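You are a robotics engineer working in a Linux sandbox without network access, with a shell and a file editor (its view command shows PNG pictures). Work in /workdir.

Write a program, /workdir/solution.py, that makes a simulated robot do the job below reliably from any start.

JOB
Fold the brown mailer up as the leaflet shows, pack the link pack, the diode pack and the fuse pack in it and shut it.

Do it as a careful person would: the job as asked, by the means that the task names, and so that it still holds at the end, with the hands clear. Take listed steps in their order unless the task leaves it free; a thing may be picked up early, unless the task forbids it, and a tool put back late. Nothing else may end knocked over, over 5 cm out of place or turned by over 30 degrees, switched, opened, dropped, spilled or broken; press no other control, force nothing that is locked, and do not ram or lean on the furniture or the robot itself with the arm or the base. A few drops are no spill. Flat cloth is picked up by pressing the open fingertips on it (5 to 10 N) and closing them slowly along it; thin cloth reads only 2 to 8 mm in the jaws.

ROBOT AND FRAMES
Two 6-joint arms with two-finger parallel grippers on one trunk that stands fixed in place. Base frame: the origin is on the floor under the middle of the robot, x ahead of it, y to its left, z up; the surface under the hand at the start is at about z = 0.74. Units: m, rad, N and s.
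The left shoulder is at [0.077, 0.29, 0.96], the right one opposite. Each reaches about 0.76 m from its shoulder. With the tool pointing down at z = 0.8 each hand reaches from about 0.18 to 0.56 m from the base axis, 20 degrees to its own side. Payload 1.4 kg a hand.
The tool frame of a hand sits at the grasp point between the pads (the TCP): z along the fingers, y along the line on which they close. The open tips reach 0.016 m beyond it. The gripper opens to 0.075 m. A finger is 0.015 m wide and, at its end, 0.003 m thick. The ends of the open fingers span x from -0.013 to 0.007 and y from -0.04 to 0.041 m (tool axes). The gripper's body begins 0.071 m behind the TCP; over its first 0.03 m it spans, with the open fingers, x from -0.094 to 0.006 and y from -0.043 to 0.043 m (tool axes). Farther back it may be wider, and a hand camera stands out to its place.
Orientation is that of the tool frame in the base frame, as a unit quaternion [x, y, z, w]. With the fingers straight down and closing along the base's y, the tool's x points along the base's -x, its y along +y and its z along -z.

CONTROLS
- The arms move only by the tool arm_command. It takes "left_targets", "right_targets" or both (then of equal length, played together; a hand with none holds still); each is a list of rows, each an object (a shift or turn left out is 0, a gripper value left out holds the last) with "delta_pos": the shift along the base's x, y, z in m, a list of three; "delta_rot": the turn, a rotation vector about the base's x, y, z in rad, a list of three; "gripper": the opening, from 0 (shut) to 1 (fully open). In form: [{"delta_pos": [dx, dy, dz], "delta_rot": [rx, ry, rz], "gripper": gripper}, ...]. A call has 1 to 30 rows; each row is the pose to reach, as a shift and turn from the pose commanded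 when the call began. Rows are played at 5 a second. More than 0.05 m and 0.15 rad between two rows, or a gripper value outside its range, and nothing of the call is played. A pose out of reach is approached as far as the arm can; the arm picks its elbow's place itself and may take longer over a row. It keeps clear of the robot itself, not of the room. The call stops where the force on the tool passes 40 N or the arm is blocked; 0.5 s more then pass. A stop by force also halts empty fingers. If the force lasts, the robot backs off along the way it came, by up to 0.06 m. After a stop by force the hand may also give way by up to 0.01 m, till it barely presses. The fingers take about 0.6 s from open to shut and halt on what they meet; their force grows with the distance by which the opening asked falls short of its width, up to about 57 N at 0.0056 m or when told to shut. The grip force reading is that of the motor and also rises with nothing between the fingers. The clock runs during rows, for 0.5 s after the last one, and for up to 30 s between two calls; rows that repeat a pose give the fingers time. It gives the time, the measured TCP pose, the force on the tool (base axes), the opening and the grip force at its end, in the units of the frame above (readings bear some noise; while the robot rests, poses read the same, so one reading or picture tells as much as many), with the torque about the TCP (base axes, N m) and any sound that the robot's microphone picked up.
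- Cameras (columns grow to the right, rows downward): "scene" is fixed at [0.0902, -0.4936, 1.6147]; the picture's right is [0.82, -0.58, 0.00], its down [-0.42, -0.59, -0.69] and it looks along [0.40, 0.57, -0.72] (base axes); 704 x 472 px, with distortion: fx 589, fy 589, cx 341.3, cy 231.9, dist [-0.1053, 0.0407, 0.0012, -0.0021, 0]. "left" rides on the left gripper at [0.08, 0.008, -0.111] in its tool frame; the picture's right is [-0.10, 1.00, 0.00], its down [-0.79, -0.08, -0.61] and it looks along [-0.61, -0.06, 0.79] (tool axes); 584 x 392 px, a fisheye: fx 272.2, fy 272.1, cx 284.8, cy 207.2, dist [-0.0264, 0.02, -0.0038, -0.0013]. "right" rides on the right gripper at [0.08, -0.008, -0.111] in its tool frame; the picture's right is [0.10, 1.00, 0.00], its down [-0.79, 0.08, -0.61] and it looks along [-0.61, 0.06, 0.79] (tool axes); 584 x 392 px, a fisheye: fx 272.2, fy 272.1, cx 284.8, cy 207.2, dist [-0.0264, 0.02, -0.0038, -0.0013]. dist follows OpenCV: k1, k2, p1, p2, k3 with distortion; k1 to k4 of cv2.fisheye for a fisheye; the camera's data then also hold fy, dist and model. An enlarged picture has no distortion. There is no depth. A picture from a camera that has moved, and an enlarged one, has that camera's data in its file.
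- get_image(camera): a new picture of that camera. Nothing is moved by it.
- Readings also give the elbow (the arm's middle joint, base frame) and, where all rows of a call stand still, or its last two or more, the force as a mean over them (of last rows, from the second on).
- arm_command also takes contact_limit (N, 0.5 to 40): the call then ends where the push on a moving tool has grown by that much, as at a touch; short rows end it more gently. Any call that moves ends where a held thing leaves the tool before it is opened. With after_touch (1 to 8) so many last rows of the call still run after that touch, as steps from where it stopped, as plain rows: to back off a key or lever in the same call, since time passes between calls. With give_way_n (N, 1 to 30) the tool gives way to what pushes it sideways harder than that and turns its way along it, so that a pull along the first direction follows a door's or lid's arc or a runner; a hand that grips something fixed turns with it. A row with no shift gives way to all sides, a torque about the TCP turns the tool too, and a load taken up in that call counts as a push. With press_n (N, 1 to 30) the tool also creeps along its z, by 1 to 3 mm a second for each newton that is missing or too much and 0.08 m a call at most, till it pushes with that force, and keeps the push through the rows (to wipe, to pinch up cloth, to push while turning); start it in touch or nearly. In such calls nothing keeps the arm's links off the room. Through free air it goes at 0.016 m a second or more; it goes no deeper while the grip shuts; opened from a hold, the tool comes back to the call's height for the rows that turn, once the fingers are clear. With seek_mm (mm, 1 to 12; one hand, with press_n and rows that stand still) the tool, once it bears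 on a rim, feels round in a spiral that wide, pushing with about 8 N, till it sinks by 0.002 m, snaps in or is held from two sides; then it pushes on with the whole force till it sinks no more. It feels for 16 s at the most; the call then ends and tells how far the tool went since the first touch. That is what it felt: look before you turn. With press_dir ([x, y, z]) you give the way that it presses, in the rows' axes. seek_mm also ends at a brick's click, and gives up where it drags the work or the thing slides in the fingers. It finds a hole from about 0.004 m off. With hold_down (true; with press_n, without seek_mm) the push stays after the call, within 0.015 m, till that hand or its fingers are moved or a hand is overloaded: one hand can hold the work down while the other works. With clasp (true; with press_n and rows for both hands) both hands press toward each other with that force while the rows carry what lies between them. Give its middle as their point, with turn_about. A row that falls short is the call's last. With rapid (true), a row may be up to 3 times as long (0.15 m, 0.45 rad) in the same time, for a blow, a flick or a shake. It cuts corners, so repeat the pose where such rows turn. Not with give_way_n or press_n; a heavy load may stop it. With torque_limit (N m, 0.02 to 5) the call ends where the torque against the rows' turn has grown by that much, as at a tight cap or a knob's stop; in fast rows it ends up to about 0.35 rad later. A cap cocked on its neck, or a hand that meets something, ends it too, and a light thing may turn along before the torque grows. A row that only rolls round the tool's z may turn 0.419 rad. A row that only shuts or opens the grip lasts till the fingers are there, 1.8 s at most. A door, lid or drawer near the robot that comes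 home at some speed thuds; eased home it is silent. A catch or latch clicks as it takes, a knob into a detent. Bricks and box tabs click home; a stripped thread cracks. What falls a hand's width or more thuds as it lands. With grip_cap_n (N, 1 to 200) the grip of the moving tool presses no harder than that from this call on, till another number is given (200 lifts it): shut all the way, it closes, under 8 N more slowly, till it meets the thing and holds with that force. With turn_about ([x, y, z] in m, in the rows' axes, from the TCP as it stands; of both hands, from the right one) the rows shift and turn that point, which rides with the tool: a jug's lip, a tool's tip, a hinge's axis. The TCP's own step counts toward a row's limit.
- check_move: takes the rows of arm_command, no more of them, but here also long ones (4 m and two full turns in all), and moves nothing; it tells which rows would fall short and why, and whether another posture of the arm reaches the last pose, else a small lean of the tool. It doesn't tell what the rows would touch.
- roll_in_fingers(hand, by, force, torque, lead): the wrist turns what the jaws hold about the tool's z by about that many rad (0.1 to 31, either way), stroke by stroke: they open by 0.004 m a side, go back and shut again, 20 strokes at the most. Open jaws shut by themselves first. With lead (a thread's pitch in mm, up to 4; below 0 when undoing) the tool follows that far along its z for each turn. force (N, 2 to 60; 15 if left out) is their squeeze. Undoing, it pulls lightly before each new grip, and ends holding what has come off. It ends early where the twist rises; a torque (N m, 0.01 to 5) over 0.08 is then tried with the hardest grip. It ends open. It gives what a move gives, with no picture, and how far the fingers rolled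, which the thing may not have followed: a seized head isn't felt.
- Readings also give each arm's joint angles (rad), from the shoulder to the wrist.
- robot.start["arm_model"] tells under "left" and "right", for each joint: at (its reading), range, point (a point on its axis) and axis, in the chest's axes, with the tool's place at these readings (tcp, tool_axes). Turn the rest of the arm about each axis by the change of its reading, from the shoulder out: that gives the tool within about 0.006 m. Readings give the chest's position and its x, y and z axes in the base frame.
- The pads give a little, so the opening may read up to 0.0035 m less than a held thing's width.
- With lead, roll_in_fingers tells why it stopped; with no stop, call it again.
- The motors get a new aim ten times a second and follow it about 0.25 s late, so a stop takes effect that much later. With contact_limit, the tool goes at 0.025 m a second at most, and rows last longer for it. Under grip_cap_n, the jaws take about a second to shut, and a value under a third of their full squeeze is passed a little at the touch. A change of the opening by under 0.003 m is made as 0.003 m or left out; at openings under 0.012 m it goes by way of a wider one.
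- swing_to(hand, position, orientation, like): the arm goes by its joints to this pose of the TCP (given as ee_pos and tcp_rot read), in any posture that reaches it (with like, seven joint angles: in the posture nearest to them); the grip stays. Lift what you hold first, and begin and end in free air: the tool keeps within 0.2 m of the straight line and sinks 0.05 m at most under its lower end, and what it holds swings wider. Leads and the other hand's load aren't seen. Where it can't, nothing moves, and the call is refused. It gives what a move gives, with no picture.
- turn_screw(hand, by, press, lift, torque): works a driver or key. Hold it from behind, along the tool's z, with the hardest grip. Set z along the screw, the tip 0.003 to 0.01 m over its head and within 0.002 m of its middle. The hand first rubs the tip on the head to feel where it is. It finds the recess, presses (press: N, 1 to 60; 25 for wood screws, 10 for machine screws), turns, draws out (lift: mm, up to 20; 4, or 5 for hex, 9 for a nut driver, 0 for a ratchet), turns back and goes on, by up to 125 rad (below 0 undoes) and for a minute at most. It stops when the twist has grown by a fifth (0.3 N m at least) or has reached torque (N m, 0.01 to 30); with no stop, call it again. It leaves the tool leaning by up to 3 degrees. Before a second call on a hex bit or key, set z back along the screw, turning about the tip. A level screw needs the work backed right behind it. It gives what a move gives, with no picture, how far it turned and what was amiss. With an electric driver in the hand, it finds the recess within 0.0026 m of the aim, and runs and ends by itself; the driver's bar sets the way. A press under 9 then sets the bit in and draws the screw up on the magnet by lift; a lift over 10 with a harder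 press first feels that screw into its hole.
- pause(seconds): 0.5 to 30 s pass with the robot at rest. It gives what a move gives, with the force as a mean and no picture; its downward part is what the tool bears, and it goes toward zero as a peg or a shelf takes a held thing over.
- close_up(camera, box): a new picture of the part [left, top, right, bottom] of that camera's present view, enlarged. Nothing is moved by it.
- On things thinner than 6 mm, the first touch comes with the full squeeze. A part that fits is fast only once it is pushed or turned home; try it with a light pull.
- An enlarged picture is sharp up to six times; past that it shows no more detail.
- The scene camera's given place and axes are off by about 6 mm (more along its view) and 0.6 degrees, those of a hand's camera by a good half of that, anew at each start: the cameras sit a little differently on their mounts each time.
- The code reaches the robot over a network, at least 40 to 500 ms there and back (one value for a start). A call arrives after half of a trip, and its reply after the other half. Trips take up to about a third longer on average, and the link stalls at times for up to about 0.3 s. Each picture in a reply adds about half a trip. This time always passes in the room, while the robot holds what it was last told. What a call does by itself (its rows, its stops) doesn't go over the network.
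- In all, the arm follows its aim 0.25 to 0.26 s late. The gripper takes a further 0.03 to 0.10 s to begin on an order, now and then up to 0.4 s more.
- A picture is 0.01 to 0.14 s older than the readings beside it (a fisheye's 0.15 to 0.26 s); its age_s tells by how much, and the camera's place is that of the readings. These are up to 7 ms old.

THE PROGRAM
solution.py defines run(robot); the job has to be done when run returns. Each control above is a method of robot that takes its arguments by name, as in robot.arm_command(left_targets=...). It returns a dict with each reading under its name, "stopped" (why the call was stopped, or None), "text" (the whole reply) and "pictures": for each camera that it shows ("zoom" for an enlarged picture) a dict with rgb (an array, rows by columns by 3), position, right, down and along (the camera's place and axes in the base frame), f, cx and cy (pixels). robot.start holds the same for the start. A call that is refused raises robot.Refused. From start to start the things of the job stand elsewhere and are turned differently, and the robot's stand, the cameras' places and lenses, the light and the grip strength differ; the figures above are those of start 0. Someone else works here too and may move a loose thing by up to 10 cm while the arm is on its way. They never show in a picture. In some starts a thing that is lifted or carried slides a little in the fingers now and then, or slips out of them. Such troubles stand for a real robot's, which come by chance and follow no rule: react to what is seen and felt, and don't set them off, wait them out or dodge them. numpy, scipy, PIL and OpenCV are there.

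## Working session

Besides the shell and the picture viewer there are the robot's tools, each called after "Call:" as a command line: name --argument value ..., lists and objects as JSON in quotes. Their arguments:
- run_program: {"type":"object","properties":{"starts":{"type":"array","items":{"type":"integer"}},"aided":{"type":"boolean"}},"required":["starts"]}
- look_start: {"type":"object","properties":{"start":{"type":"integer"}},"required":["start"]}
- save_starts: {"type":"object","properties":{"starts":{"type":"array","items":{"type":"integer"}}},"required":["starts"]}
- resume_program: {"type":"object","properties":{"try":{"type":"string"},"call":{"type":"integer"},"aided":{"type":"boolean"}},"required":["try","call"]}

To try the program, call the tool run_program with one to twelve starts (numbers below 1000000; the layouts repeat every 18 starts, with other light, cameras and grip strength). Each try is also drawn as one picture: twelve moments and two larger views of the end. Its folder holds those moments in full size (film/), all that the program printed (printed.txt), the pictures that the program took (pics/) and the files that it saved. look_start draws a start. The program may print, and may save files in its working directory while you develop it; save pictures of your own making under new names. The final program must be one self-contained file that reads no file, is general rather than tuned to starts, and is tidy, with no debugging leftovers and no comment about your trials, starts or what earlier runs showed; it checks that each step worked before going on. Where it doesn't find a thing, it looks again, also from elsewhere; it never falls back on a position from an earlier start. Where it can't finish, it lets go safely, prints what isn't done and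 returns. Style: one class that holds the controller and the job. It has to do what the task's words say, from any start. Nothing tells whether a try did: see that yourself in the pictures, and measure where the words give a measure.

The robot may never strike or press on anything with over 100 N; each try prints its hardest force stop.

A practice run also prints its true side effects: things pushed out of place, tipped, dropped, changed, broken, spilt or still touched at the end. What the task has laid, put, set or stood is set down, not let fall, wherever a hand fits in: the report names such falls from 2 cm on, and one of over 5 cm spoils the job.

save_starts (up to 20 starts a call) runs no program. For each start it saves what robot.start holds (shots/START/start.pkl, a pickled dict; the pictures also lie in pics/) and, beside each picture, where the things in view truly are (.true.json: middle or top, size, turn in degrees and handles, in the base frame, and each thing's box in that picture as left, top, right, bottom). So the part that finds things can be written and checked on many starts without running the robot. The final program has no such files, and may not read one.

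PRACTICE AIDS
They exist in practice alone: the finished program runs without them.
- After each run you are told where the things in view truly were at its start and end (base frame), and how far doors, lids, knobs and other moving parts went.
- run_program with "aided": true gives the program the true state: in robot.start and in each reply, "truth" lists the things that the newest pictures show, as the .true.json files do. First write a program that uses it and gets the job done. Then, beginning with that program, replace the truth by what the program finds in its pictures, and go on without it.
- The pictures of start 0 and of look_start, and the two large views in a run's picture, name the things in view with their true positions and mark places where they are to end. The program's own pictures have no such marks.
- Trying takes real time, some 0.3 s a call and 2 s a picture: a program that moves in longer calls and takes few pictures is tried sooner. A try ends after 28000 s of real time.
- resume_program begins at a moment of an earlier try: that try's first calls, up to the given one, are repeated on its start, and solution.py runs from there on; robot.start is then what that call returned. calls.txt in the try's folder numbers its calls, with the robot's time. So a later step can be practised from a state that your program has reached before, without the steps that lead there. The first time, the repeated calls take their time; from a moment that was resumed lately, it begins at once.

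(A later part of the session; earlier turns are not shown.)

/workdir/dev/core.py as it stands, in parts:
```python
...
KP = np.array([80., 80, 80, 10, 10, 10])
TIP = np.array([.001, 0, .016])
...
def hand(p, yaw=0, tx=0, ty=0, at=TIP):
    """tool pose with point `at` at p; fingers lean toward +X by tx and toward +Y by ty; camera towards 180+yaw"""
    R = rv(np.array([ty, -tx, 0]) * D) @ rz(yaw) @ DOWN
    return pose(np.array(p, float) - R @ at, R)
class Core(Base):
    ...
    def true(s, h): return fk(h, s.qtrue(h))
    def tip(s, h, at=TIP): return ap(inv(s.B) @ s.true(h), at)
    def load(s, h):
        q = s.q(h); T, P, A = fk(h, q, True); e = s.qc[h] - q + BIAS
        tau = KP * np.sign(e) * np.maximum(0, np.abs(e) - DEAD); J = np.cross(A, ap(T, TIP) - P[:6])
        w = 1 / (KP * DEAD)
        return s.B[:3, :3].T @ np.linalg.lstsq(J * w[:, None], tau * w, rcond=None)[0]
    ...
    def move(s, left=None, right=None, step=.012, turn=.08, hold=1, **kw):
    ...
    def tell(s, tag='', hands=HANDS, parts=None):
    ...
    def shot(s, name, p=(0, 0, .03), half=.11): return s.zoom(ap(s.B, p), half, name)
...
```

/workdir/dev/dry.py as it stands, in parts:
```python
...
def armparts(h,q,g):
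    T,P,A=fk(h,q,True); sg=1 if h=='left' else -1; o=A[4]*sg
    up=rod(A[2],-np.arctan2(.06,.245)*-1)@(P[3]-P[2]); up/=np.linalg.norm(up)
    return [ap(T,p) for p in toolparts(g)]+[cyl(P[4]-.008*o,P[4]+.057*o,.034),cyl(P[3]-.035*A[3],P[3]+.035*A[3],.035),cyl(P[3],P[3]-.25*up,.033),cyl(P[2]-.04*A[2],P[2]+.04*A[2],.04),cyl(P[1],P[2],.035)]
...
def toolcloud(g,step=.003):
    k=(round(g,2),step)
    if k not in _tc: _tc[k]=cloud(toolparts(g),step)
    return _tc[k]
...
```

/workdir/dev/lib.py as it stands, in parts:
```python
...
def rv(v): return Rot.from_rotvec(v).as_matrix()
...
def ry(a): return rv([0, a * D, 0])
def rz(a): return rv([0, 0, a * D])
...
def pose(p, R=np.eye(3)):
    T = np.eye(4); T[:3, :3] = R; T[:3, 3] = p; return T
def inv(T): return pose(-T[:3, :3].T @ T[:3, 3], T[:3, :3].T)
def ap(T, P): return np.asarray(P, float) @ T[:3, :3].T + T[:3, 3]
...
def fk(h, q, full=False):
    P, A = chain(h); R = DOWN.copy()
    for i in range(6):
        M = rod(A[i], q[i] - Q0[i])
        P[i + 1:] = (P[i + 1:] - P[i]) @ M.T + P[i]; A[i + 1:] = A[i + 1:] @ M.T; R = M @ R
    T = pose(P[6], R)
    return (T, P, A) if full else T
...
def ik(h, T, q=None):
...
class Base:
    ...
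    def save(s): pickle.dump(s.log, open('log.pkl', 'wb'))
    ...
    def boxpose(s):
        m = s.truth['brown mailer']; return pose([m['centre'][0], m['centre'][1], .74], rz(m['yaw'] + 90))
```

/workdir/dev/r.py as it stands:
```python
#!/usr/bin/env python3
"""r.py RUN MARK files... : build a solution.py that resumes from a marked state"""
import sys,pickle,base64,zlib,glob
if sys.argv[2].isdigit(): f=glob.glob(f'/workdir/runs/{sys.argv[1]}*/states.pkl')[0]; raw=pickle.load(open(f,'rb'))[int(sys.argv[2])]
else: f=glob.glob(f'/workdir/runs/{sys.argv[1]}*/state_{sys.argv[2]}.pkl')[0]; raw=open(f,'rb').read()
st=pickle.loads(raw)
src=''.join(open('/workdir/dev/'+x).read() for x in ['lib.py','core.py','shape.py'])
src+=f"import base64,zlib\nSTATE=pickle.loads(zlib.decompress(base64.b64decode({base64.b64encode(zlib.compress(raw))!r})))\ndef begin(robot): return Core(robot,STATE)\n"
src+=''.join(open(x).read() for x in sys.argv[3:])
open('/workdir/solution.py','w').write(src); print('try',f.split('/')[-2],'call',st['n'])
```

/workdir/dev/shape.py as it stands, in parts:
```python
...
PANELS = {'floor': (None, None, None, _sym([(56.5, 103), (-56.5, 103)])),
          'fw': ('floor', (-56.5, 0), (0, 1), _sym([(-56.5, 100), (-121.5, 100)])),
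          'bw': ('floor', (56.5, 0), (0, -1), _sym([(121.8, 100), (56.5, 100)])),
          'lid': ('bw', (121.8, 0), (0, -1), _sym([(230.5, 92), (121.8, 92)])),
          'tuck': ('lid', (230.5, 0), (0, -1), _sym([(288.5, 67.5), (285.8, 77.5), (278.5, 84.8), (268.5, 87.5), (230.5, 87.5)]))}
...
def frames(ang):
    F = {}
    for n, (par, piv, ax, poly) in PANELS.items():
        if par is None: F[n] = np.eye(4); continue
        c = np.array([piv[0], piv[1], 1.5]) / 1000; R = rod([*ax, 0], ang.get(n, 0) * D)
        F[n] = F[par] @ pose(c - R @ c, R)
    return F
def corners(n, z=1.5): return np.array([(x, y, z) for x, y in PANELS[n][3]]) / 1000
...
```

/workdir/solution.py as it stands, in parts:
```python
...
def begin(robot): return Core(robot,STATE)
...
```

```bash
cd /workdir; cat dev/dry.py; cat >> dev/core.py <<'EOF'
def stiff(s, h):
    T, P, A = fk(h, s.qa[h], True); J = np.cross(A, ap(T, TIP) - P[:6]) @ s.B[:3, :3]
    return np.linalg.inv(J.T @ (J / KP[:, None]))
def err(s, h): return ap(inv(s.B) @ s.aim[h], TIP) - s.tip(h)
def need(s, h, gain=1.): return s.B[:3, :3].T @ s.push[h] + gain * s.stiff(h) @ s.err(h)
Core.stiff = stiff; Core.err = err; Core.need = need
EOF
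cat > dev/e14.py <<'EOF'
def main(robot):
    s=begin(robot)
    s.B=s.boxpose()@pose([-.0022,.0014,0],rv([0,0,.0129]))
    w=.045; at=np.array([.001,w/2,.016]); g=w/.075
    P=lambda a,d=0,h=.048:hand(ap(pose([-.0565,0,.0015],ry(a-90)),[-.0015-d,-.04,h]),90,0,12,at)
    H=lambda z:hand([.035,.045,z],-90,0,-28)
    s.move(left=(hand([-.04,.1,.13],-90,0,-28),0),step=.03); s.move(left=[H(.1),H(.012)],step=.025); s.move(left=(H(.003),0,[0,0,-18]),step=.004,hold=2); s.tell('hold',['left'])
    s.move(right=[(pose([0,0,.07])@P(78,.008),g),(P(78,.008),g)],step=.025); s.tell('at',['right'])
    F=np.zeros(3); cur=78
    for a in [90,105,120,135,150,150]:
        F=ry(a-cur)@(s.need('right') if cur>78 else F)+ry(a-90)@[.12*(a-cur),0,0]
        s.move(right=[(P((a+cur)/2),g),(P(a),g,F)],step=.006); s.tell(f'p{a}',['right']); print('   ',np.round(F,1)); cur=a
    s.move(left=[(H(.003),0,[0,0,0]),(H(.05),0)],step=.02); s.tell('alone',['right'])
    for a in [162,162,150,140,130,120,110,100,85]:
        F=ry(a-cur)@s.need('right')+ry(a-90)@[.2*(a-cur),0,0]
        if a<cur: F=np.array([0,0,-min(14,np.linalg.norm(F))]) if a>105 else np.zeros(3)
        s.move(right=(P(a),g,F),step=.004); s.tell(f'p{a}',['right']); print('   ',np.round(F,1)); cur=a
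    s.move(right=pose([0,0,.07])@P(85),step=.02); s.tell('free',['right'])
EOF
dev/r.py 019 44 dev/e14.py; python3 dev/dry.py 4
```

```text
"""offline helpers: fake robot, clearance, viewer"""
import sys,json,os
exec(open('/workdir/dev/lib.py').read()); exec(open('/workdir/dev/core.py').read()); exec(open('/workdir/dev/shape.py').read())
from scipy.spatial import ConvexHull
def boxpts(x0,x1,y0,y1,z0,z1): return np.array([(x,y,z) for x in(x0,x1) for y in(y0,y1) for z in(z0,z1)])
def cyl(a,b,r):
    a=np.array(a,float);b=np.array(b,float);d=(b-a)/np.linalg.norm(b-a);u=np.cross(d,[.3,.5,.81]);u/=np.linalg.norm(u);v=np.cross(d,u)
    c=np.array([r*(np.cos(t)*u+np.sin(t)*v) for t in np.arange(10)*np.pi/5]); return np.vstack([a+c,b+c])
def toolparts(g):
    w=.0375*g; out=[]
    for sg in(1,-1):
        lv=[(.016,-.005,.003),(-.01,-.027,.007),(-.035,-.05,.018),(-.052,-.085,.026),(-.066,-.094,.026)]
        for a,b in zip(lv,lv[1:]):
            out.append(np.array([(x,sg*(w+y),z) for z,x0,t in(a,b) for x in(x0,.007) for y in(0,t)]))
    out+=[boxpts(-.094,.007,-.043,.043,-.087,-.066),boxpts(-.091,-.072,-.015,.015,-.107,-.087),cyl([-.044,0,-.087],[-.044,0,-.2],.0285),cyl([-.02,0,-.121],[.08,0,-.121],.005),boxpts(.073,.101,-.016,.016,-.135,-.107)]
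    return out
def armparts(h,q,g):
    T,P,A=fk(h,q,True); sg=1 if h=='left' else -1; o=A[4]*sg
    up=rod(A[2],-np.arctan2(.06,.245)*-1)@(P[3]-P[2]); up/=np.linalg.norm(up)
    return [ap(T,p) for p in toolparts(g)]+[cyl(P[4]-.008*o,P[4]+.057*o,.034),cyl(P[3]-.035*A[3],P[3]+.035*A[3],.035),cyl(P[3],P[3]-.25*up,.033),cyl(P[2]-.04*A[2],P[2]+.04*A[2],.04),cyl(P[1],P[2],.035)]
def cloud(parts,step=.008):
    out=[]
    for p in parts:
        for tri in p[ConvexHull(p).simplices]:
            n=int(max(np.linalg.norm(tri-np.roll(tri,1,0),axis=1))/step)+1
            w=np.array([(i,j,n-i-j) for i in range(n+1) for j in range(n+1-i)])/n; out.append(w@tri)
    out=np.vstack(out); return out[np.unique(np.round(out/(step*.6)).astype(int),axis=0,return_index=True)[1]]
from scipy.spatial import cKDTree
_tc={}
def toolcloud(g,step=.003):
    k=(round(g,2),step)
    if k not in _tc: _tc[k]=cloud(toolparts(g),step)
    return _tc[k]
def armcloud(h,q,g):
    parts=armparts(h,q,g)[-5:]; c=[]
    for p in parts:
        for t in np.linspace(0,1,max(2,int(np.linalg.norm(p[0]-p[10])/.02))): c.append(p[:10]*(1-t)+p[10:]*t)
        c.append([p[:10].mean(0),p[10:].mean(0)])
    return np.vstack([ap(fk(h,q),toolcloud(g,.012))]+c)
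def gap(ql,qr,gl=0,gr=0): return cKDTree(armcloud('left',ql,gl)).query(armcloud('right',qr,gr))[0].min()
def paneldist(T,g,ang):
    """distance tool(T in box frame) to each panel surface, mm"""
    C=ap(T,toolcloud(g)); F=frames(ang); out={}
    for n in PANELS:
        X=ap(inv(F[n]),C); poly=corners(n)[:,:2]; e=np.roll(poly,-1,0)-poly; nr=np.c_[e[:,1],-e[:,0]]/np.linalg.norm(e,axis=1)[:,None]
        nr*=np.sign(((poly-poly.mean(0))*nr).sum(1))[:,None]
        d=(X[:,:2]@nr.T-(poly*nr).sum(1)).max(1); dz=np.abs(X[:,2]-.0015)-.0015
        out[n]=1000*(np.hypot(np.maximum(d,0),np.maximum(dz,0))+np.minimum(np.maximum(d,dz),0)).min()
    return out
def render(B,ang,arms,views=((180,25),(-90,15),(180,89)),size=420,half=.2,ctr=(0,0,.08),label=''):
    solids=[]
    F=frames(ang)
    for n in PANELS: solids.append((ap(F[n],np.vstack([corners(n,0),corners(n,3)])),(200,150,90)))
    for h,(q,g) in arms.items():
        for p in armparts(h,q,g)[:-2]: solids.append((ap(inv(B),p),(90,110,200) if h=='left' else (200,90,90)))
    ims=[]
    for az,el in views:
        d=-np.array([np.cos(el*D)*np.cos(az*D),np.cos(el*D)*np.sin(az*D),np.sin(el*D)]); r=np.cross(d,[0,0,1]);r/=np.linalg.norm(r);dn=np.cross(d,r)
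        im=np.full((size,size,3),235,np.uint8); zb=np.full((size,size),9.); k=size/2/half
        for p,col in solids:
            H=ConvexHull(p); X=(p-ctr)@np.c_[r,dn,d]; uv=X[:,:2]*k+size/2
            for sim,eq in zip(H.simplices,H.equations):
                c=eq[:3]@d
                if c>-1e-3: continue
                t=uv[sim]; x0,y0=np.clip(np.floor(t.min(0)).astype(int),0,size); x1,y1=np.clip(np.ceil(t.max(0)).astype(int)+1,0,size)
                if x1<=x0 or y1<=y0: continue
                m=np.zeros((y1-y0,x1-x0),np.uint8); cv2.fillConvexPoly(m,np.round((t-[x0,y0])*16).astype(np.int32),1,shift=4)
                yy,xx=np.mgrid[y0:y1,x0:x1]; z=np.clip(X[sim[0],2]-((xx-t[0,0])*(eq[:3]@r)+(yy-t[0,1])*(eq[:3]@dn))/k/c,X[sim,2].min(),X[sim,2].max())
                w=(m>0)&(z<zb[y0:y1,x0:x1]); zb[y0:y1,x0:x1][w]=z[w]; im[y0:y1,x0:x1][w]=np.array(col)*(.7+.3*(eq[:3]@[-.5,.3,.81]))
        e=(np.abs(cv2.Laplacian(zb,cv2.CV_64F))>.004); im[e]=im[e]//2
        cv2.putText(im,label,(4,14),0,.45,(0,0,0)); ims.append(im)
    return np.hstack(ims)
class Refused(Exception): pass
class Fake:
    Refused=Refused
    def __init__(s,n,truth=None):
        s.start=pickle.load(open(f'/workdir/shots/{n}/start.pkl','rb')); T={}
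        for c in['scene','left','right']:
            for t in json.load(open(f'/workdir/shots/{n}/pics/000_{c}.true.json'))['things']: T[t['name']]=t
        s.truth=list(T.values()); s.start['truth']=s.truth; s.q={h:np.delete(s.start[h+'_joint angles'],2) for h in HANDS}; s.c={h:fk(h,s.q[h]) for h in HANDS}; s.qc=dict(s.q); s.g={h:1 for h in HANDS}; s.t=0; s.warned=-9
    def reply(s):
        r=dict(stopped=None,text='',t=round(s.t,1),truth=s.truth,pictures={})
        for h in HANDS:
            T=fk(h,s.q[h]); r.update({h+'_ee_pos':T[:3,3].tolist(),h+'_tcp_rot':Rot.from_matrix(T[:3,:3]).as_quat().tolist(),h+'_joint angles':np.insert(s.q[h],2,0).tolist(),h+'_grip_width':s.g[h]*.075,h+'_contact_force':[0,0,0],h+'_wrist_torque':[0,0,0],h+'_finger_force':0})
        return r
    def goto(s,h,T):
        s.qc[h],e=ik(h,T,s.qc[h]); s.q[h]=np.clip(s.q[h],s.qc[h]+BIAS-DEAD,s.qc[h]+BIAS+DEAD)
        if e>-.02: print('  !! unreachable',h,s.qc[h])
        c=np.vstack(armparts(h,s.qc[h],s.g[h])[:-2]); d=np.maximum(c[:,0]-.16,c[:,2]-.87).min()
        if d<.005 and s.t-s.warned>2: s.warned=s.t; print(f'  !! deck {h} {d*1000:.0f} t={s.t:.1f}')
    def check(s):
        g=gap(s.q['left'],s.q['right'],s.g['left'],s.g['right'])
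        if g<.02: print(f'  !! arm gap {g*1000:.0f} t={s.t:.1f}')
    def swing_to(s,hand,position,orientation,like=None):
        s.c[hand]=pose(position,Rot.from_quat(orientation).as_matrix()); s.qc[hand]=np.delete(like,2); s.goto(hand,s.c[hand]); s.t+=2; s.check(); return s.reply()
    def arm_command(s,left_targets=None,right_targets=None,**kw):
        rows={h:x for h,x in zip(HANDS,(left_targets,right_targets)) if x}; c0=dict(s.c); N=len(next(iter(rows.values())))
        for i in range(N):
            for h in rows:
                r=rows[h][i]; T=pose(c0[h][:3,3]+r['delta_pos'],rv(r['delta_rot'])@c0[h][:3,:3])
                assert np.linalg.norm(T[:3,3]-s.c[h][:3,3])<=.05 and np.linalg.norm(log(T[:3,:3]@s.c[h][:3,:3].T))<=.15
                s.c[h]=T; s.goto(h,T); s.g[h]=r.get('gripper',s.g[h])
            s.t+=.2
            if i%4==3 or i==N-1: s.check()
        s.t+=.8; return s.reply()
    def pause(s,seconds): s.t+=seconds; return s.reply()
    def get_image(s,camera): r=s.reply(); r['pictures']={camera:s.start['pictures'][camera]}; return r
    def close_up(s,camera,box): r=s.reply(); r['pictures']={'zoom':s.start['pictures'][camera]}; return r
if __name__=='__main__':
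    os.makedirs('/tmp/dry',exist_ok=True); os.chdir('/tmp/dry')
    ns={}; exec(open('/workdir/solution.py').read(),ns); f=Fake(int(sys.argv[1]))
    if len(sys.argv)<3: ns['Core'].tell=lambda *a,**k:None
    st=ns.get('STATE')
    if st: f.q={h:np.delete(st['r'][h+'_joint angles'],2) for h in HANDS}; f.qc=dict(st['qc']); f.c=dict(st['cmd']); f.g=dict(st['grip']); f.truth=list(st['truth'].values()); f.start=dict(f.reply(),pictures=f.start['pictures'])
    ns['run'](f); print('dry ok, t=',round(f.t))
try 019_start4 call 44
  !! arm gap 3 t=7.6
  !! arm gap 6 t=8.4
  !! arm gap 8 t=10.0
  !! arm gap 8 t=10.2
    [1.4 0.  0. ]
  !! arm gap 7 t=11.8
  !! arm gap 7 t=12.0
    [ 2.5 -0.1 -0.8]
  !! arm gap 5 t=13.6
  !! arm gap 5 t=13.8
    [ 2.5 -0.1 -1.3]
  !! arm gap 8 t=15.4
  !! arm gap 8 t=15.6
    [ 2.1 -0.2 -1.5]
  !! arm gap 5 t=17.2
  !! arm gap 5 t=17.4
    [ 1.3 -0.1 -1.7]
  !! arm gap 5 t=18.8
    [-0.  0. -0.]
  !! arm gap 1 t=20.4
  !! arm gap 1 t=21.2
  !! arm gap 1 t=21.6
  !! arm gap 1 t=23.2
    [ 0.2 -0.1 -0.7]
  !! arm gap 1 t=24.4
    [ 0.  -0.1 -0.1]
  !! arm gap 1 t=26.0
    [ 0.   0.  -2.9]
  !! arm gap 1 t=27.6
    [ 0.   0.  -1.6]
  !! arm gap 1 t=29.2
    [ 0.   0.  -1.7]
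  !! arm gap 1 t=30.8
    [ 0.  0. -2.]
  !! arm gap 2 t=32.4
    [ 0.  0. -2.]
  !! arm gap 2 t=34.0
    [0. 0. 0.]
  !! arm gap 2 t=35.6
  !! arm gap 2 t=35.8
    [0. 0. 0.]
  !! arm gap 3 t=37.4
  !! arm gap 3 t=37.6
dry ok, t= 38
```

```bash
cd /workdir; sed -i 's/\[-.0015-d,-.04,h\]),90,0,12,at)/[-.0015-d,-.045,h]),90,0,22,at)/; s/H=lambda z:hand(\[.035,.045,z\],-90,0,-28)/H=lambda z:hand([.035,.06,z],-90,0,-36)/; s/hand(\[-.04,.1,.13\],-90,0,-28)/hand([-.04,.1,.13],-90,0,-36)/' dev/e14.py; sed -i "s/print('   ',np.round(F,1))/print('   ',np.round(F,1),end='')/g" dev/e14.py; dev/r.py 019 44 dev/e14.py; python3 dev/dry.py 4 | tail -5
```

```text
try 019_start4 call 44
    [1.4 0.  0. ]    [ 2.4 -0.  -0.8]    [ 2.4 -0.2 -1.3]    [ 1.8 -0.1 -1.5]    [ 0.9  0.1 -1.7]    [-0.  0. -0.]    [ 0.5 -0.2 -0.8]    [ 0.2 -0.1 -0.1]    [ 0.   0.  -3.1]    [ 0.   0.  -1.5]    [ 0.   0.  -1.9]    [ 0.   0.  -1.9]    [ 0.   0.  -1.9]  !! arm gap 19 t=34.0
    [0. 0. 0.]  !! arm gap 17 t=35.6
  !! arm gap 17 t=35.8
    [0. 0. 0.]dry ok, t= 38
```

Call:
resume_program --try "019_start4" --call 44 --aided true

```text
start 4: the program ran to its end; ended at 132 s after 12 calls; force stops 0; side effects: mailer front is still touched; picture: runs/020_start4/film.png
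truly, at the start (base frame, m): brown mailer middle [0.346, 0.033, 0.741], turned -117.0 degrees; link pack middle [0.377, -0.234, 0.748], turned -134.0 degrees; brown mailer inside top [0.349, 0.031, 0.743], turned -117.0 degrees; diode pack middle [0.509, -0.245, 0.748], turned 23.0 degrees; fuse pack middle [0.454, 0.343, 0.748], turned 64.0 degrees; brown mailer right outer wall middle [0.284, -0.088, 0.741], turned to -0.0 degrees (shut 90.0, open 0.0); brown mailer right wall top middle [0.267, -0.12, 0.741], turned to 0.0 degrees (shut 90.0, open 0.0); brown mailer right back ear middle [0.367, -0.118, 0.741], turned to 0.0 degrees (shut 90.0, open 0.0); brown mailer right inner wall middle [0.251, -0.152, 0.741], turned to 0.0 degrees (shut 90.0, open 0.0); brown mailer left front ear middle [0.324, 0.184, 0.741], turned to -0.0 degrees (shut 90.0, open 0.0); brown mailer right front ear middle [0.211, -0.039, 0.741], turned to -0.0 degrees (shut 90.0, open 0.0); brown mailer front wall middle [0.266, 0.073, 0.741], turned to 0.0 degrees (shut 90.0, open 0.0); brown mailer left outer wall middle [0.407, 0.154, 0.741], turned to -0.0 degrees (shut 90.0, open 0.0); brown mailer right lid wing middle [0.45, -0.151, 0.741], turned to 0.0 degrees (shut 90.0, open 0.0); brown mailer back wall middle [0.425, -0.008, 0.741], turned to -0.0 degrees (shut 90.0, open 0.0); brown mailer left wall top middle [0.424, 0.186, 0.741], turned to 0.0 degrees (shut 90.0, open 0.0)
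truly, at the end (base frame, m): brown mailer middle [0.406, 0.0, 0.741], turned -123.0 degrees; link pack middle [0.377, -0.234, 0.748], turned -134.0 degrees; brown mailer inside top [0.409, -0.002, 0.743], turned -123.0 degrees; diode pack middle [0.512, -0.254, 0.748], turned 26.0 degrees; fuse pack middle [0.454, 0.343, 0.748], turned 64.0 degrees; brown mailer front wall middle [0.382, 0.016, 0.758], turned to 148.2 degrees (shut 90.0, open 0.0); brown mailer right front ear middle [0.309, -0.082, 0.768], turned to -26.9 degrees (shut 90.0, open 0.0); brown mailer right outer wall middle [0.332, -0.114, 0.742], turned to 0.2 degrees (shut 90.0, open 0.0); brown mailer left front ear middle [0.443, 0.122, 0.768], turned to -26.9 degrees (shut 90.0, open 0.0); brown mailer left outer wall middle [0.48, 0.114, 0.742], turned to 0.1 degrees (shut 90.0, open 0.0); brown mailer back wall middle [0.481, -0.049, 0.741], turned to -0.0 degrees (shut 90.0, open 0.0); brown mailer left back ear middle [0.548, 0.057, 0.742], turned to 0.3 degrees (shut 90.0, open 0.0); brown mailer right back ear middle [0.411, -0.152, 0.742], turned to 0.6 degrees (shut 90.0, open 0.0); brown mailer right wall top middle [0.312, -0.144, 0.742], turned to -0.1 degrees (shut 90.0, open 0.0); brown mailer left wall top middle [0.5, 0.144, 0.742], turned to 0.0 degrees (shut 90.0, open 0.0); brown mailer right inner wall middle [0.293, -0.173, 0.742], turned to -0.1 degrees (shut 90.0, open 0.0)
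truly, parts that move: brown mailer right outer wall turns from 90 (shut) to 0 (open) degrees: -0 at the start, -0 to 0.7 on the way, 0.2 at the end; brown mailer right wall top turns from 90 (shut) to 0 (open) degrees: 0 at the start, -0.1 to 0 on the way, -0.1 at the end; brown mailer right back ear turns from 90 (shut) to 0 (open) degrees: 0 at the start, 0 to 0.6 on the way, 0.6 at the end; brown mailer right inner wall turns from 90 (shut) to 0 (open) degrees: 0 at the start, -0.1 to 0 on the way, -0.1 at the end; brown mailer left front ear turns from 90 (shut) to 0 (open) degrees: -0 at the start, -26.9 to 4 on the way, -26.9 at the end; brown mailer right front ear turns from 90 (shut) to 0 (open) degrees: -0 at the start, -26.9 to -0 on the way, -26.9 at the end; brown mailer front wall turns from 90 (shut) to 0 (open) degrees: 0 at the start, 0 to 148.2 on the way, 148.2 at the end; brown mailer left outer wall turns from 90 (shut) to 0 (open) degrees: -0 at the start, -0 to 0.1 on the way, 0.1 at the end
#47 hold l tip=[30.6 60.2 -1.1] e=[-4.4 0.2 -4.1] F=[0.3 -0.6 -14.7] w=0.0,42.3 box=[2 -1],-1,t0 lfe=1 fw=78
#48 at r tip=[-55.8 -46.2 44.4] e=[-2.5 -1.2 -2.1] F=[0.3 0.2 -0.1] w=44.5,0.2 box=[2 -1],-1,t0 lfe=1 fw=78
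#49 p90 r tip=[-36.1 -45.9 48.3] e=[-0.6 -0.9 -1.2] F=[0.6 -0.5 1.6] w=44.8,0.3 box=[2 -1],-1,t0 lfe=1 fw=90
    [1.4 0.  0. ]#50 p105 r tip=[-20.3 -46.4 46.2] e=[2.7 -1.4 -2.1] F=[1.5 -0.8 1.5] w=44.8,1.0 box=[2 -1],-1,t0 rbe=1 lfe=1 fw=108
    [ 3.3 -0.1 -0.4]#51 p120 r tip=[-6.1 -46.9 41.9] e=[5.2 -1.9 -1.9] F=[2.3 0. 0.1] w=44.8,1.4 box=[2 -1],-1,t0 rbe=1 lfe=1 fw=126
    [ 4.4 -0.3 -0.9]#52 p135 r tip=[-0.1 -46.8 36.5] e=[1. -1.8 0. ] F=[3.2 0. -0.9] w=45.1,1.9 box=[2 -1],-1,t0 rbe=1 lfe=-2 rfe=-2 fw=136
    [ 4.5 -0.3 -2. ]#53 p150 r tip=[4.3 -47.6 31.4] e=[-2.6 -2.6 4.6] F=[3.9 1.5 -5.7] w=45.1,2.2 box=[2 -1],-1,t0 rbe=1 lfe=-14 rfe=-14 fw=142
    [ 4.5  0.1 -5. ]#54 p150 r tip=[5.2 -47.2 30.1] e=[-1.6 -2.2 3.3] F=[4.3 2.8 -8.1] w=45.1,2.1 box=[2 -1],-1,t0 rbe=1 lfe=-20 rfe=-20 fw=144
    [ 5.2  1.7 -8.7]#55 alone r tip=[10.3 -42.7 28.9] e=[3.5 2.3 2.1] F=[3.6 2. -7.6] w=44.8,1.6 box=[8 2],-2,t0 rbe=1 lfe=-25 rfe=-25 fw=147
STOPPED SHORT ['row 3 (row 3: the arm would meet the other arm; short by 0.007 m and 0.017 rad)']
#56 STOP l tip=[34.8 57.4 52.4] e=[0. 0. 0.] F=[0. 0. 0.] w=0.0,42.7 r tip=[12.5 -44.1 26.6] e=[0. 0. 0.] F=[0. 0. 0.] w=44.8,1.5 box=[8 2],-2,t0 rbe=1 lfe=-27 rfe=-27 fw=148
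```

```bash
cd /workdir; cat > dev/e15.py <<'EOF'
def main(robot):
    s=begin(robot); s.B=s.B@pose([.006,.002,0])
    w=.045; at=np.array([.001,w/2,.016]); g=w/.075
    P=lambda a,d=0,h=.048:hand(ap(pose([-.0565,0,.0015],ry(a-90)),[-.0015-d,-.045,h]),90,0,22,at)
    s.move(left=hand([.02,.16,.12],-90,0,-36),step=.03); s.shot('a',half=.14)
    for a,f in [(152,12),(156,16),(140,5),(130,4),(120,3),(110,2),(100,1.5),(85,0)]:
        s.move(right=(P(a),g,[0,0,-f]),step=.004); s.tell(f'p{a}',['right'])
    s.move(right=pose([0,0,.07])@P(85),step=.02); s.tell('free',['right']); s.shot('b',half=.14)
EOF
dev/r.py 020 55 dev/e15.py; python3 dev/dry.py 4 | tail -5
```

```text
try 020_start4 call 55Traceback (most recent call last):
  File "/workdir/dev/dry.py", line 115, in <module>
    ns['run'](f); print('dry ok, t=',round(f.t))
    ~~~~~~~~~^^^
  File "<string>", line 210, in run
  File "<string>", line 252, in main
  File "<string>", line 185, in move
AssertionError: ('IK short', 'left', np.float64(0.0141), array([ 0.2699,  1.0714,  0.7155,  1.5359,  0.9696, -1.9071]), array([0.0218, 0.1396, 0.106 ]))
```

```bash
cd /workdir; sed -i 's/hand(\[.02,.16,.12\],-90,0,-36)/hand([.0,.14,.12],-90,10,-30)/' dev/e15.py; dev/r.py 020 55 dev/e15.py; python3 dev/dry.py 4 | tail -5
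```

```text
try 020_start4 call 55
dry ok, t= 16
```

Call:
resume_program --try "020_start4" --call 55 --aided true

```text
start 4: the program ran to its end; ended at 146 s after 12 calls; force stops 0; side effects: none; picture: runs/021_start4/film.png
truly, at the start (base frame, m): brown mailer middle [0.346, 0.033, 0.741], turned -117.0 degrees; link pack middle [0.377, -0.234, 0.748], turned -134.0 degrees; brown mailer inside top [0.349, 0.031, 0.743], turned -117.0 degrees; diode pack middle [0.509, -0.245, 0.748], turned 23.0 degrees; fuse pack middle [0.454, 0.343, 0.748], turned 64.0 degrees; brown mailer right outer wall middle [0.284, -0.088, 0.741], turned to -0.0 degrees (shut 90.0, open 0.0); brown mailer right wall top middle [0.267, -0.12, 0.741], turned to 0.0 degrees (shut 90.0, open 0.0); brown mailer right back ear middle [0.367, -0.118, 0.741], turned to 0.0 degrees (shut 90.0, open 0.0); brown mailer right inner wall middle [0.251, -0.152, 0.741], turned to 0.0 degrees (shut 90.0, open 0.0); brown mailer left front ear middle [0.324, 0.184, 0.741], turned to -0.0 degrees (shut 90.0, open 0.0); brown mailer right front ear middle [0.211, -0.039, 0.741], turned to -0.0 degrees (shut 90.0, open 0.0); brown mailer front wall middle [0.266, 0.073, 0.741], turned to 0.0 degrees (shut 90.0, open 0.0); brown mailer left outer wall middle [0.407, 0.154, 0.741], turned to -0.0 degrees (shut 90.0, open 0.0); brown mailer right lid wing middle [0.45, -0.151, 0.741], turned to 0.0 degrees (shut 90.0, open 0.0); brown mailer back wall middle [0.425, -0.008, 0.741], turned to -0.0 degrees (shut 90.0, open 0.0); brown mailer left wall top middle [0.424, 0.186, 0.741], turned to 0.0 degrees (shut 90.0, open 0.0)
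truly, at the end (base frame, m): brown mailer middle [0.412, -0.013, 0.742], turned -121.0 degrees; link pack middle [0.377, -0.234, 0.748], turned -134.0 degrees; brown mailer inside top [0.415, -0.015, 0.743], turned -121.0 degrees; diode pack middle [0.521, -0.267, 0.748], turned 25.0 degrees; brown mailer front wall middle [0.362, 0.016, 0.774], turned to 87.4 degrees (shut 90.0, open 0.0); brown mailer left front ear middle [0.422, 0.126, 0.773], turned to -11.5 degrees (shut 90.0, open 0.0); brown mailer right front ear middle [0.294, -0.088, 0.773], turned to -11.5 degrees (shut 90.0, open 0.0); brown mailer left wall top middle [0.501, 0.134, 0.742], turned to 0.0 degrees (shut 90.0, open 0.0); brown mailer left outer wall middle [0.482, 0.103, 0.742], turned to 0.0 degrees (shut 90.0, open 0.0); brown mailer left inner wall middle [0.519, 0.164, 0.742], turned to 0.0 degrees (shut 90.0, open 0.0); brown mailer left back ear middle [0.551, 0.048, 0.742], turned to 0.3 degrees (shut 90.0, open 0.0); brown mailer right outer wall middle [0.342, -0.13, 0.742], turned to 0.1 degrees (shut 90.0, open 0.0); brown mailer right wall top middle [0.323, -0.161, 0.742], turned to -0.1 degrees (shut 90.0, open 0.0); brown mailer back wall middle [0.488, -0.059, 0.741], turned to 0.1 degrees (shut 90.0, open 0.0); brown mailer right back ear middle [0.422, -0.166, 0.742], turned to 0.5 degrees (shut 90.0, open 0.0); brown mailer right inner wall middle [0.305, -0.191, 0.742], turned to -0.1 degrees (shut 90.0, open 0.0)
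truly, parts that move: brown mailer right outer wall turns from 90 (shut) to 0 (open) degrees: -0 at the start, -0 to 0.2 on the way, 0.1 at the end; brown mailer right wall top turns from 90 (shut) to 0 (open) degrees: 0 at the start, -0.1 to 0 on the way, -0.1 at the end; brown mailer right back ear turns from 90 (shut) to 0 (open) degrees: 0 at the start, 0 to 0.6 on the way, 0.5 at the end; brown mailer right inner wall turns from 90 (shut) to 0 (open) degrees: 0 at the start, -0.1 to 0 on the way, -0.1 at the end; brown mailer left front ear turns from 90 (shut) to 0 (open) degrees: -0 at the start, -26.1 to 1.4 on the way, -11.5 at the end; brown mailer right front ear turns from 90 (shut) to 0 (open) degrees: -0 at the start, -26.1 to -0 on the way, -11.5 at the end; brown mailer front wall turns from 90 (shut) to 0 (open) degrees: 0 at the start, 0 to 147.6 on the way, 87.4 at the end; brown mailer left outer wall turns from 90 (shut) to 0 (open) degrees: -0 at the start, -0 to 0.1 on the way, 0 at the end
#58 p152 r tip=[-2.8 -45.6 23.8] e=[-10.5 -0.6 -1.6] F=[0.1 -1.1 -5.3] w=44.8,0.1 box=[2 0],-2,t0 rbe=1 lfe=-26 rfe=-26 fw=147
#59 p156 r tip=[-5. -45.4 20.4] e=[-14.2 -0.4 -2. ] F=[0.7 0.1 -10.7] w=44.8,1.2 box=[2 0],-2,t0 rbe=1 lfe=-26 rfe=-26 fw=148
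#60 p140 r tip=[-15.5 -52.6 26.2] e=[-17.3 -7.6 -7.4] F=[1.1 -0.4 -2. ] w=44.8,0.7 box=[5 -3],-2,t0 rbe=1 lfe=-12 rfe=-12 fw=127
#61 p130 r tip=[-16.2 -56.5 28.9] e=[-11.9 -11.5 -10.3] F=[0.8 -0.1 -2. ] w=44.8,0.5 box=[11 -6],-1,t0 rbe=1 lfe=-12 rfe=-12 fw=111
#62 p120 r tip=[-19.2 -58.9 34. ] e=[-7.9 -13.9 -9.8] F=[0.3 -0. -0.4] w=44.8,0.3 box=[14 -9],0,t0 rbe=1 lfe=-12 rfe=-12 fw=95
#63 p110 r tip=[-22. -57. 39.7] e=[-3. -12. -7.4] F=[-0.1 0.2 -0.8] w=44.8,0.5 box=[14 -8],0,t0 rbe=1 lfe=-12 rfe=-12 fw=91
#64 p100 r tip=[-28.2 -53.4 44.4] e=[-1.1 -8.4 -4.6] F=[-0.2 0.3 -1.4] w=44.5,0.1 box=[14 -8],0,t0 lfe=-12 rfe=-12 fw=87
#65 p85 r tip=[-39.4 -44.6 50. ] e=[0.3 0.4 0.8] F=[0. 0.3 -0.7] w=44.5,0.1 box=[14 -8],0,t0 lfe=-12 rfe=-12 fw=87
#66 free r tip=[-40.4 -44.1 122.5] e=[-0.8 0.9 3.4] F=[-0. -0.3 0.9] w=44.5,0.0 box=[14 -8],0,t0 lfe=-12 rfe=-12 fw=87
```

```bash
cd /workdir
python3 - <<'EOF'
import json
T={}
for c in['scene','left','right']:
    for t in json.load(open(f'shots/0/pics/000_{c}.true.json'))['things']: T[t['name']]=t
print(list(T)); print(T['link pack']); print(T['brown mailer'])
EOF
cat > dev/lay.py <<'EOF'
import json
exec(open('/workdir/dev/lib.py').read()); exec(open('/workdir/dev/shape.py').read())
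def layout(n):
    T={}
    for c in['scene','left','right']:
        for t in json.load(open(f'/workdir/shots/{n}/pics/000_{c}.true.json'))['things']: T[t['name']]=t
    return T
if __name__=='__main__':
    tiles=[]
    for n in range(18):
        T=layout(n); m=T['brown mailer']; k=300
        im=np.full((230,330,3),255,np.uint8); px=lambda P:np.round(np.c_[165-P[:,1]*k,245-P[:,0]*k]).astype(np.int32)
        for B,col in[(pose([m['centre'][0],m['centre'][1],0],rz(m['yaw']+90)),(150,100,40)),(pose([m['centre'][0],m['centre'][1],0]),(190,190,255))][::-1]:
            for p in PANELS: cv2.polylines(im,[px(ap(B,corners(p)))],True,col,1)
        for nm,col in[('link pack',(150,0,200)),('diode pack',(0,160,0)),('fuse pack',(255,120,0))]:
            if nm in T:
                t=T[nm]; s=np.array(t['size'])/2; c=np.array([(s[0],s[1],0),(-s[0],s[1],0),(-s[0],-s[1],0),(s[0],-s[1],0)])
                cv2.fillPoly(im,[px(ap(pose(t['centre'],rz(t['yaw'])),c))],col)
        for y in(.3,-.3): cv2.circle(im,tuple(px(np.array([[.06,y]]))[0].tolist()),int(.52*k),(200,200,200),1)
        cv2.line(im,(0,int(245-.165*k)),(330,int(245-.165*k)),(0,0,0),1); cv2.putText(im,str(n),(4,14),0,.5,(0,0,0)); im[:,-1]=0; im[-1]=0
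        tiles.append(im)
    Image.fromarray(np.vstack([np.hstack(tiles[i:i+5]+[tiles[0]*0]*(5-len(tiles[i:i+5]))) for i in range(0,18,5)])).save('/workdir/pics/lay.png')
EOF
python3 dev/lay.py
```

```text
['brown mailer', 'link pack', 'brown mailer inside', 'diode pack', 'fuse pack', 'brown mailer left front ear', 'brown mailer front wall', 'brown mailer left outer wall', 'brown mailer left wall top', 'brown mailer left inner wall', 'brown mailer right front ear', 'two-stud strip', 'brown mailer left back ear', 'brown mailer back wall', 'brown mailer right outer wall', 'three-stud strip']
{'name': 'link pack', 'centre': [0.505, -0.244, 0.748], 'size': [0.085, 0.04, 0.017], 'yaw': 4.0, 'tilt': 0, 'foot_top_z': [0.74, 0.757], 'box': [377, 208, 394, 224]}
{'name': 'brown mailer', 'centre': [0.42, 0.045, 0.741], 'size': [0.206, 0.113, 0.003], 'yaw': -96.0, 'tilt': 0, 'foot_top_z': [0.74, 0.743], 'box': [453, 169, 526, 229]}
```

View /workdir/pics/lay.png

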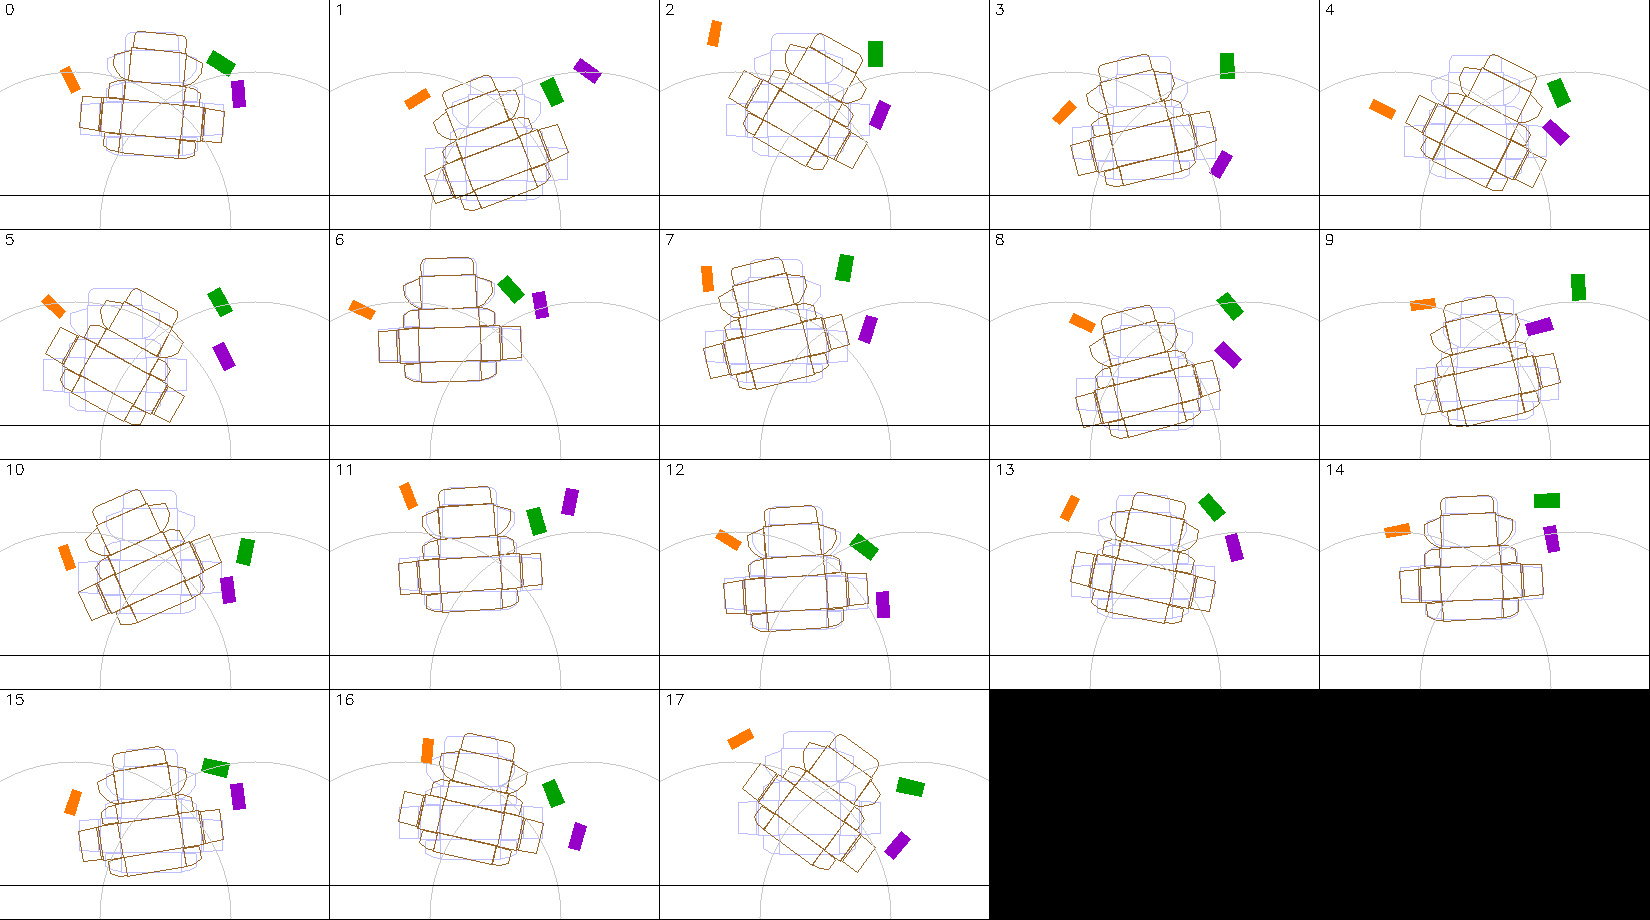

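View /workdir/runs/021_start4/film.png

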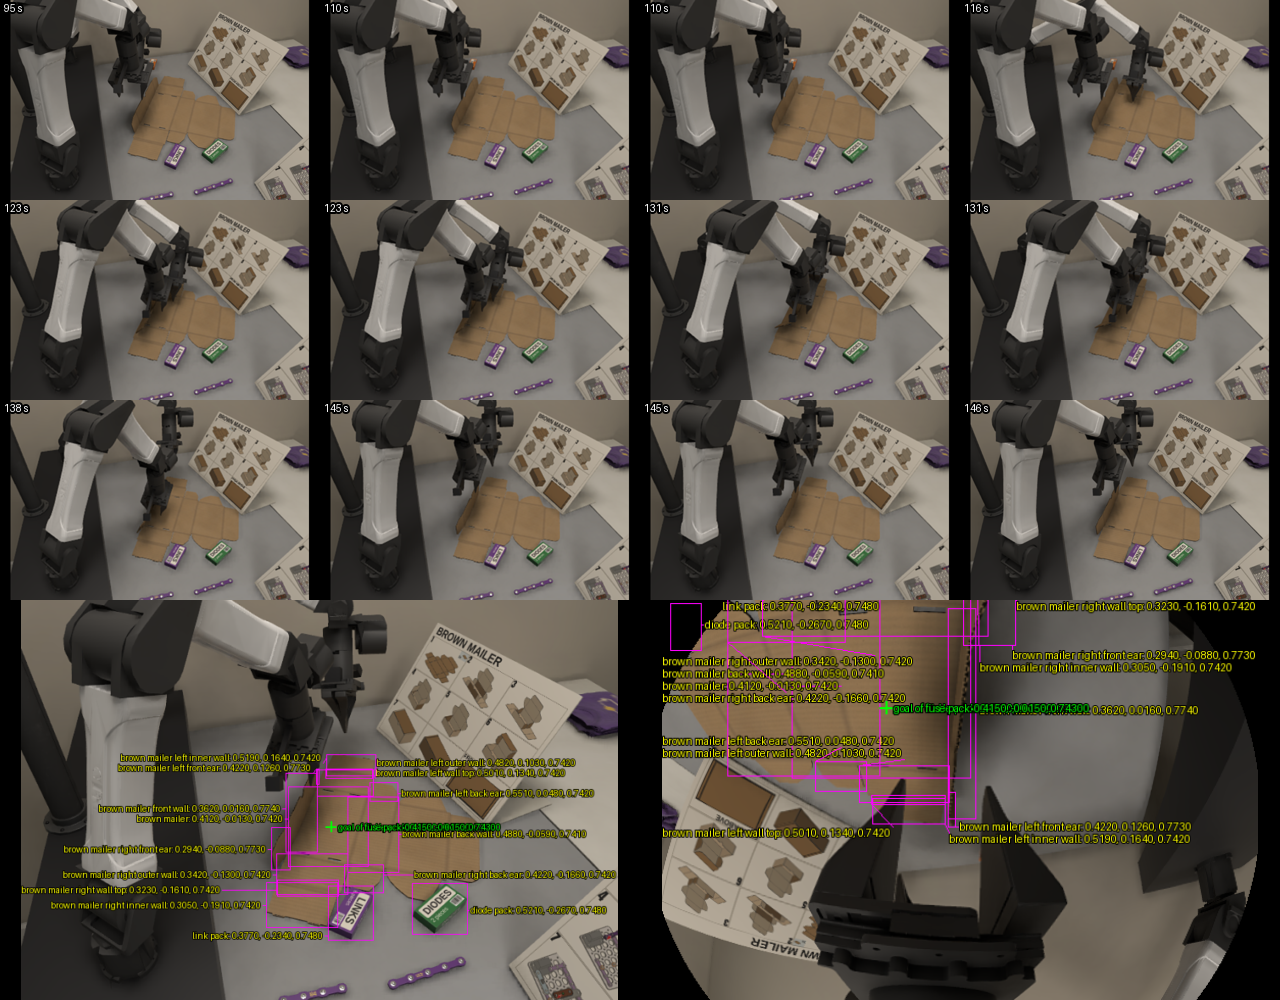

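```bash
cd /workdir; cat > dev/plan.py <<'EOF'
src=open('/workdir/dev/dry.py').read(); exec(src[:src.index("if __name__")])
import itertools
_pn={}
for n in PANELS:
    poly=corners(n)[:,:2]; e=np.roll(poly,-1,0)-poly; nr=np.c_[e[:,1],-e[:,0]]/np.linalg.norm(e,axis=1)[:,None]
    nr*=np.sign(((poly-poly.mean(0))*nr).sum(1))[:,None]; _pn[n]=(nr,(poly*nr).sum(1))
def pdist(C,F,n):
    X=ap(inv(F[n]),C); nr,c=_pn[n]; d=(X[:,:2]@nr.T-c).max(1); dz=np.abs(X[:,2]-.0015)-.0015
    return 1000*(np.hypot(np.maximum(d,0),np.maximum(dz,0))+np.minimum(np.maximum(d,dz),0))
def BOX(x,y,yaw=0): return pose([x,y,.74],rz(yaw))
def reach(h,T,B,g=0):
    """joint margin (rad), deck margin (mm), arm-to-table (mm), q"""
    q,e=ik(h,B@T); m=min(-e,2.75-q[2]+.1); c=np.vstack(armparts(h,q,g)[:-2])
    return m,1000*np.maximum(c[:,0]-.165,c[:,2]-.875).min(),1000*(c[-68:,2].min()-.74),q
def clear(T,g,ang,skip=(),near=.03,step=.006):
    """(distance to panels, name), table height of non-tip parts"""
    L=toolcloud(g,step); C=ap(T,L); F=frames(ang); far=L[:,2]<.016-near; best=(999,'')
    for n in PANELS:
        d=pdist(C[far] if n in skip else C,F,n).min(); best=min(best,(round(d),n))
    return best,1000*C[L[:,2]<-.04,2].min()
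def face(F,x,y,ang,flip):
    """grip on a panel at flat point x,y (mm), fingers pointing along flat direction ang (deg); tip at that point"""
    z=np.array([np.cos(ang*D),np.sin(ang*D),0]); yy=np.array([0,0,flip]); R=np.c_[np.cross(yy,z),yy,z]
    return F@pose(np.array([x,y,1.5])/1000-R@TIP,R)
def worst(h,Ts,Bs,g=0):
    r=np.array([reach(h,T,B,g)[:3] for T in Ts for B in Bs]); return r.min(0)
EOF
cat > /tmp/p1.py <<'EOF'
exec(open('/workdir/dev/plan.py').read())
for wall in['bw','fw']:
  d=1 if wall=='bw' else -1
  for h in['right']:
    for psi in[0,30,45,55,65]:
      for flip in(1,-1):
        if wall=='bw' and psi<45: continue
        As=[40,65,90,120,135,146]
        pt=(95,-125) if wall=='bw' else (-98,-80)
        Ts=[face(frames({wall:a})[wall],*pt,90+d*(90-psi),flip) for a in As]
        cl=[clear(T,0.04,{wall:a},skip=(wall,'rbe','rfe'),near=.06) for T,a in zip(Ts,As)]
        print(wall,psi,flip,'panel',min(c[0] for c in cl),'table',[int(c[1]) for c in cl])
        for B in[(.32,0),(.32,.08),(.36,.04),(.40,0),(.40,.08)]:
            r=np.array([reach(h,T,BOX(*B))[:3] for T in Ts]); print('     ',B,np.round(r[:,0],2),'deck',int(r[:,1].min()),'arm',int(r[:,2].min())) if r[:,0].min()>-.15 else None
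EOF
python3 /tmp/p1.py
```

```text
bw 45 1 panel (0, 'rlw') table [24, 44, 56, 40, 28, 17]
bw 45 -1 panel (-1, 'riw') table [-12, 9, 27, 5, -8, -17]
bw 55 1 panel (0, 'rlw') table [6, 19, 28, 16, 9, 3]
bw 55 -1 panel (-1, 'riw') table [-26, -9, 8, -13, -23, -29]
      (0.32, 0) [ 0.1   0.49  0.49  0.33  0.23 -0.04] deck 28 arm -25
      (0.36, 0.04) [0.01 0.32 0.3  0.31 0.34 0.04] deck 60 arm -21
bw 65 1 panel (1, 'riw') table [-10, -5, 1, -6, -9, -11]
bw 65 -1 panel (-1, 'riw') table [-39, -28, -11, -31, -38, -41]
      (0.32, 0) [0.19 0.41 0.4  0.39 0.36 0.11] deck 42 arm -46
      (0.36, 0.04) [0.19 0.31 0.29 0.31 0.34 0.1 ] deck 82 arm -40
      (0.4, 0.08) [0.16 0.09 0.09 0.17 0.23 0.19] deck 122 arm -31
fw 0 1 panel (19, 'floor') table [47, 80, 99, 75, 55, 34]
fw 0 -1 panel (19, 'floor') table [47, 80, 99, 75, 55, 34]
fw 30 1 panel (-1, 'riw') table [10, 41, 58, 36, 17, 2]
fw 30 -1 panel (18, 'floor') table [38, 72, 90, 66, 48, 27]
      (0.32, 0) [-0.15  0.02  0.39  0.72  0.34  0.04] deck -51 arm 34
      (0.32, 0.08) [0.17 0.3  0.61 0.79 0.4  0.04] deck -51 arm 42
fw 45 1 panel (-1, 'riw') table [-10, 12, 30, 7, -6, -16]
      (0.4, 0.08) [-0.12 -0.07 -0.12 -0.05  0.03  0.12] deck -22 arm -8
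fw 45 -1 panel (16, 'row') table [26, 47, 59, 43, 31, 19]
      (0.32, 0.08) [-0.01  0.09  0.39  0.63  0.5   0.41] deck -56 arm 20
fw 55 1 panel (-1, 'riw') table [-24, -6, 11, -10, -21, -28]
fw 55 -1 panel (2, 'riw') table [8, 22, 31, 19, 11, 5]
      (0.4, 0.08) [-0.14  0.23  0.57  0.49  0.39  0.27] deck -21 arm -5
fw 65 1 panel (-1, 'riw') table [-37, -25, -8, -28, -35, -39]
fw 65 -1 panel (-1, 'riw') table [-8, -2, 4, -4, -7, -10]
```

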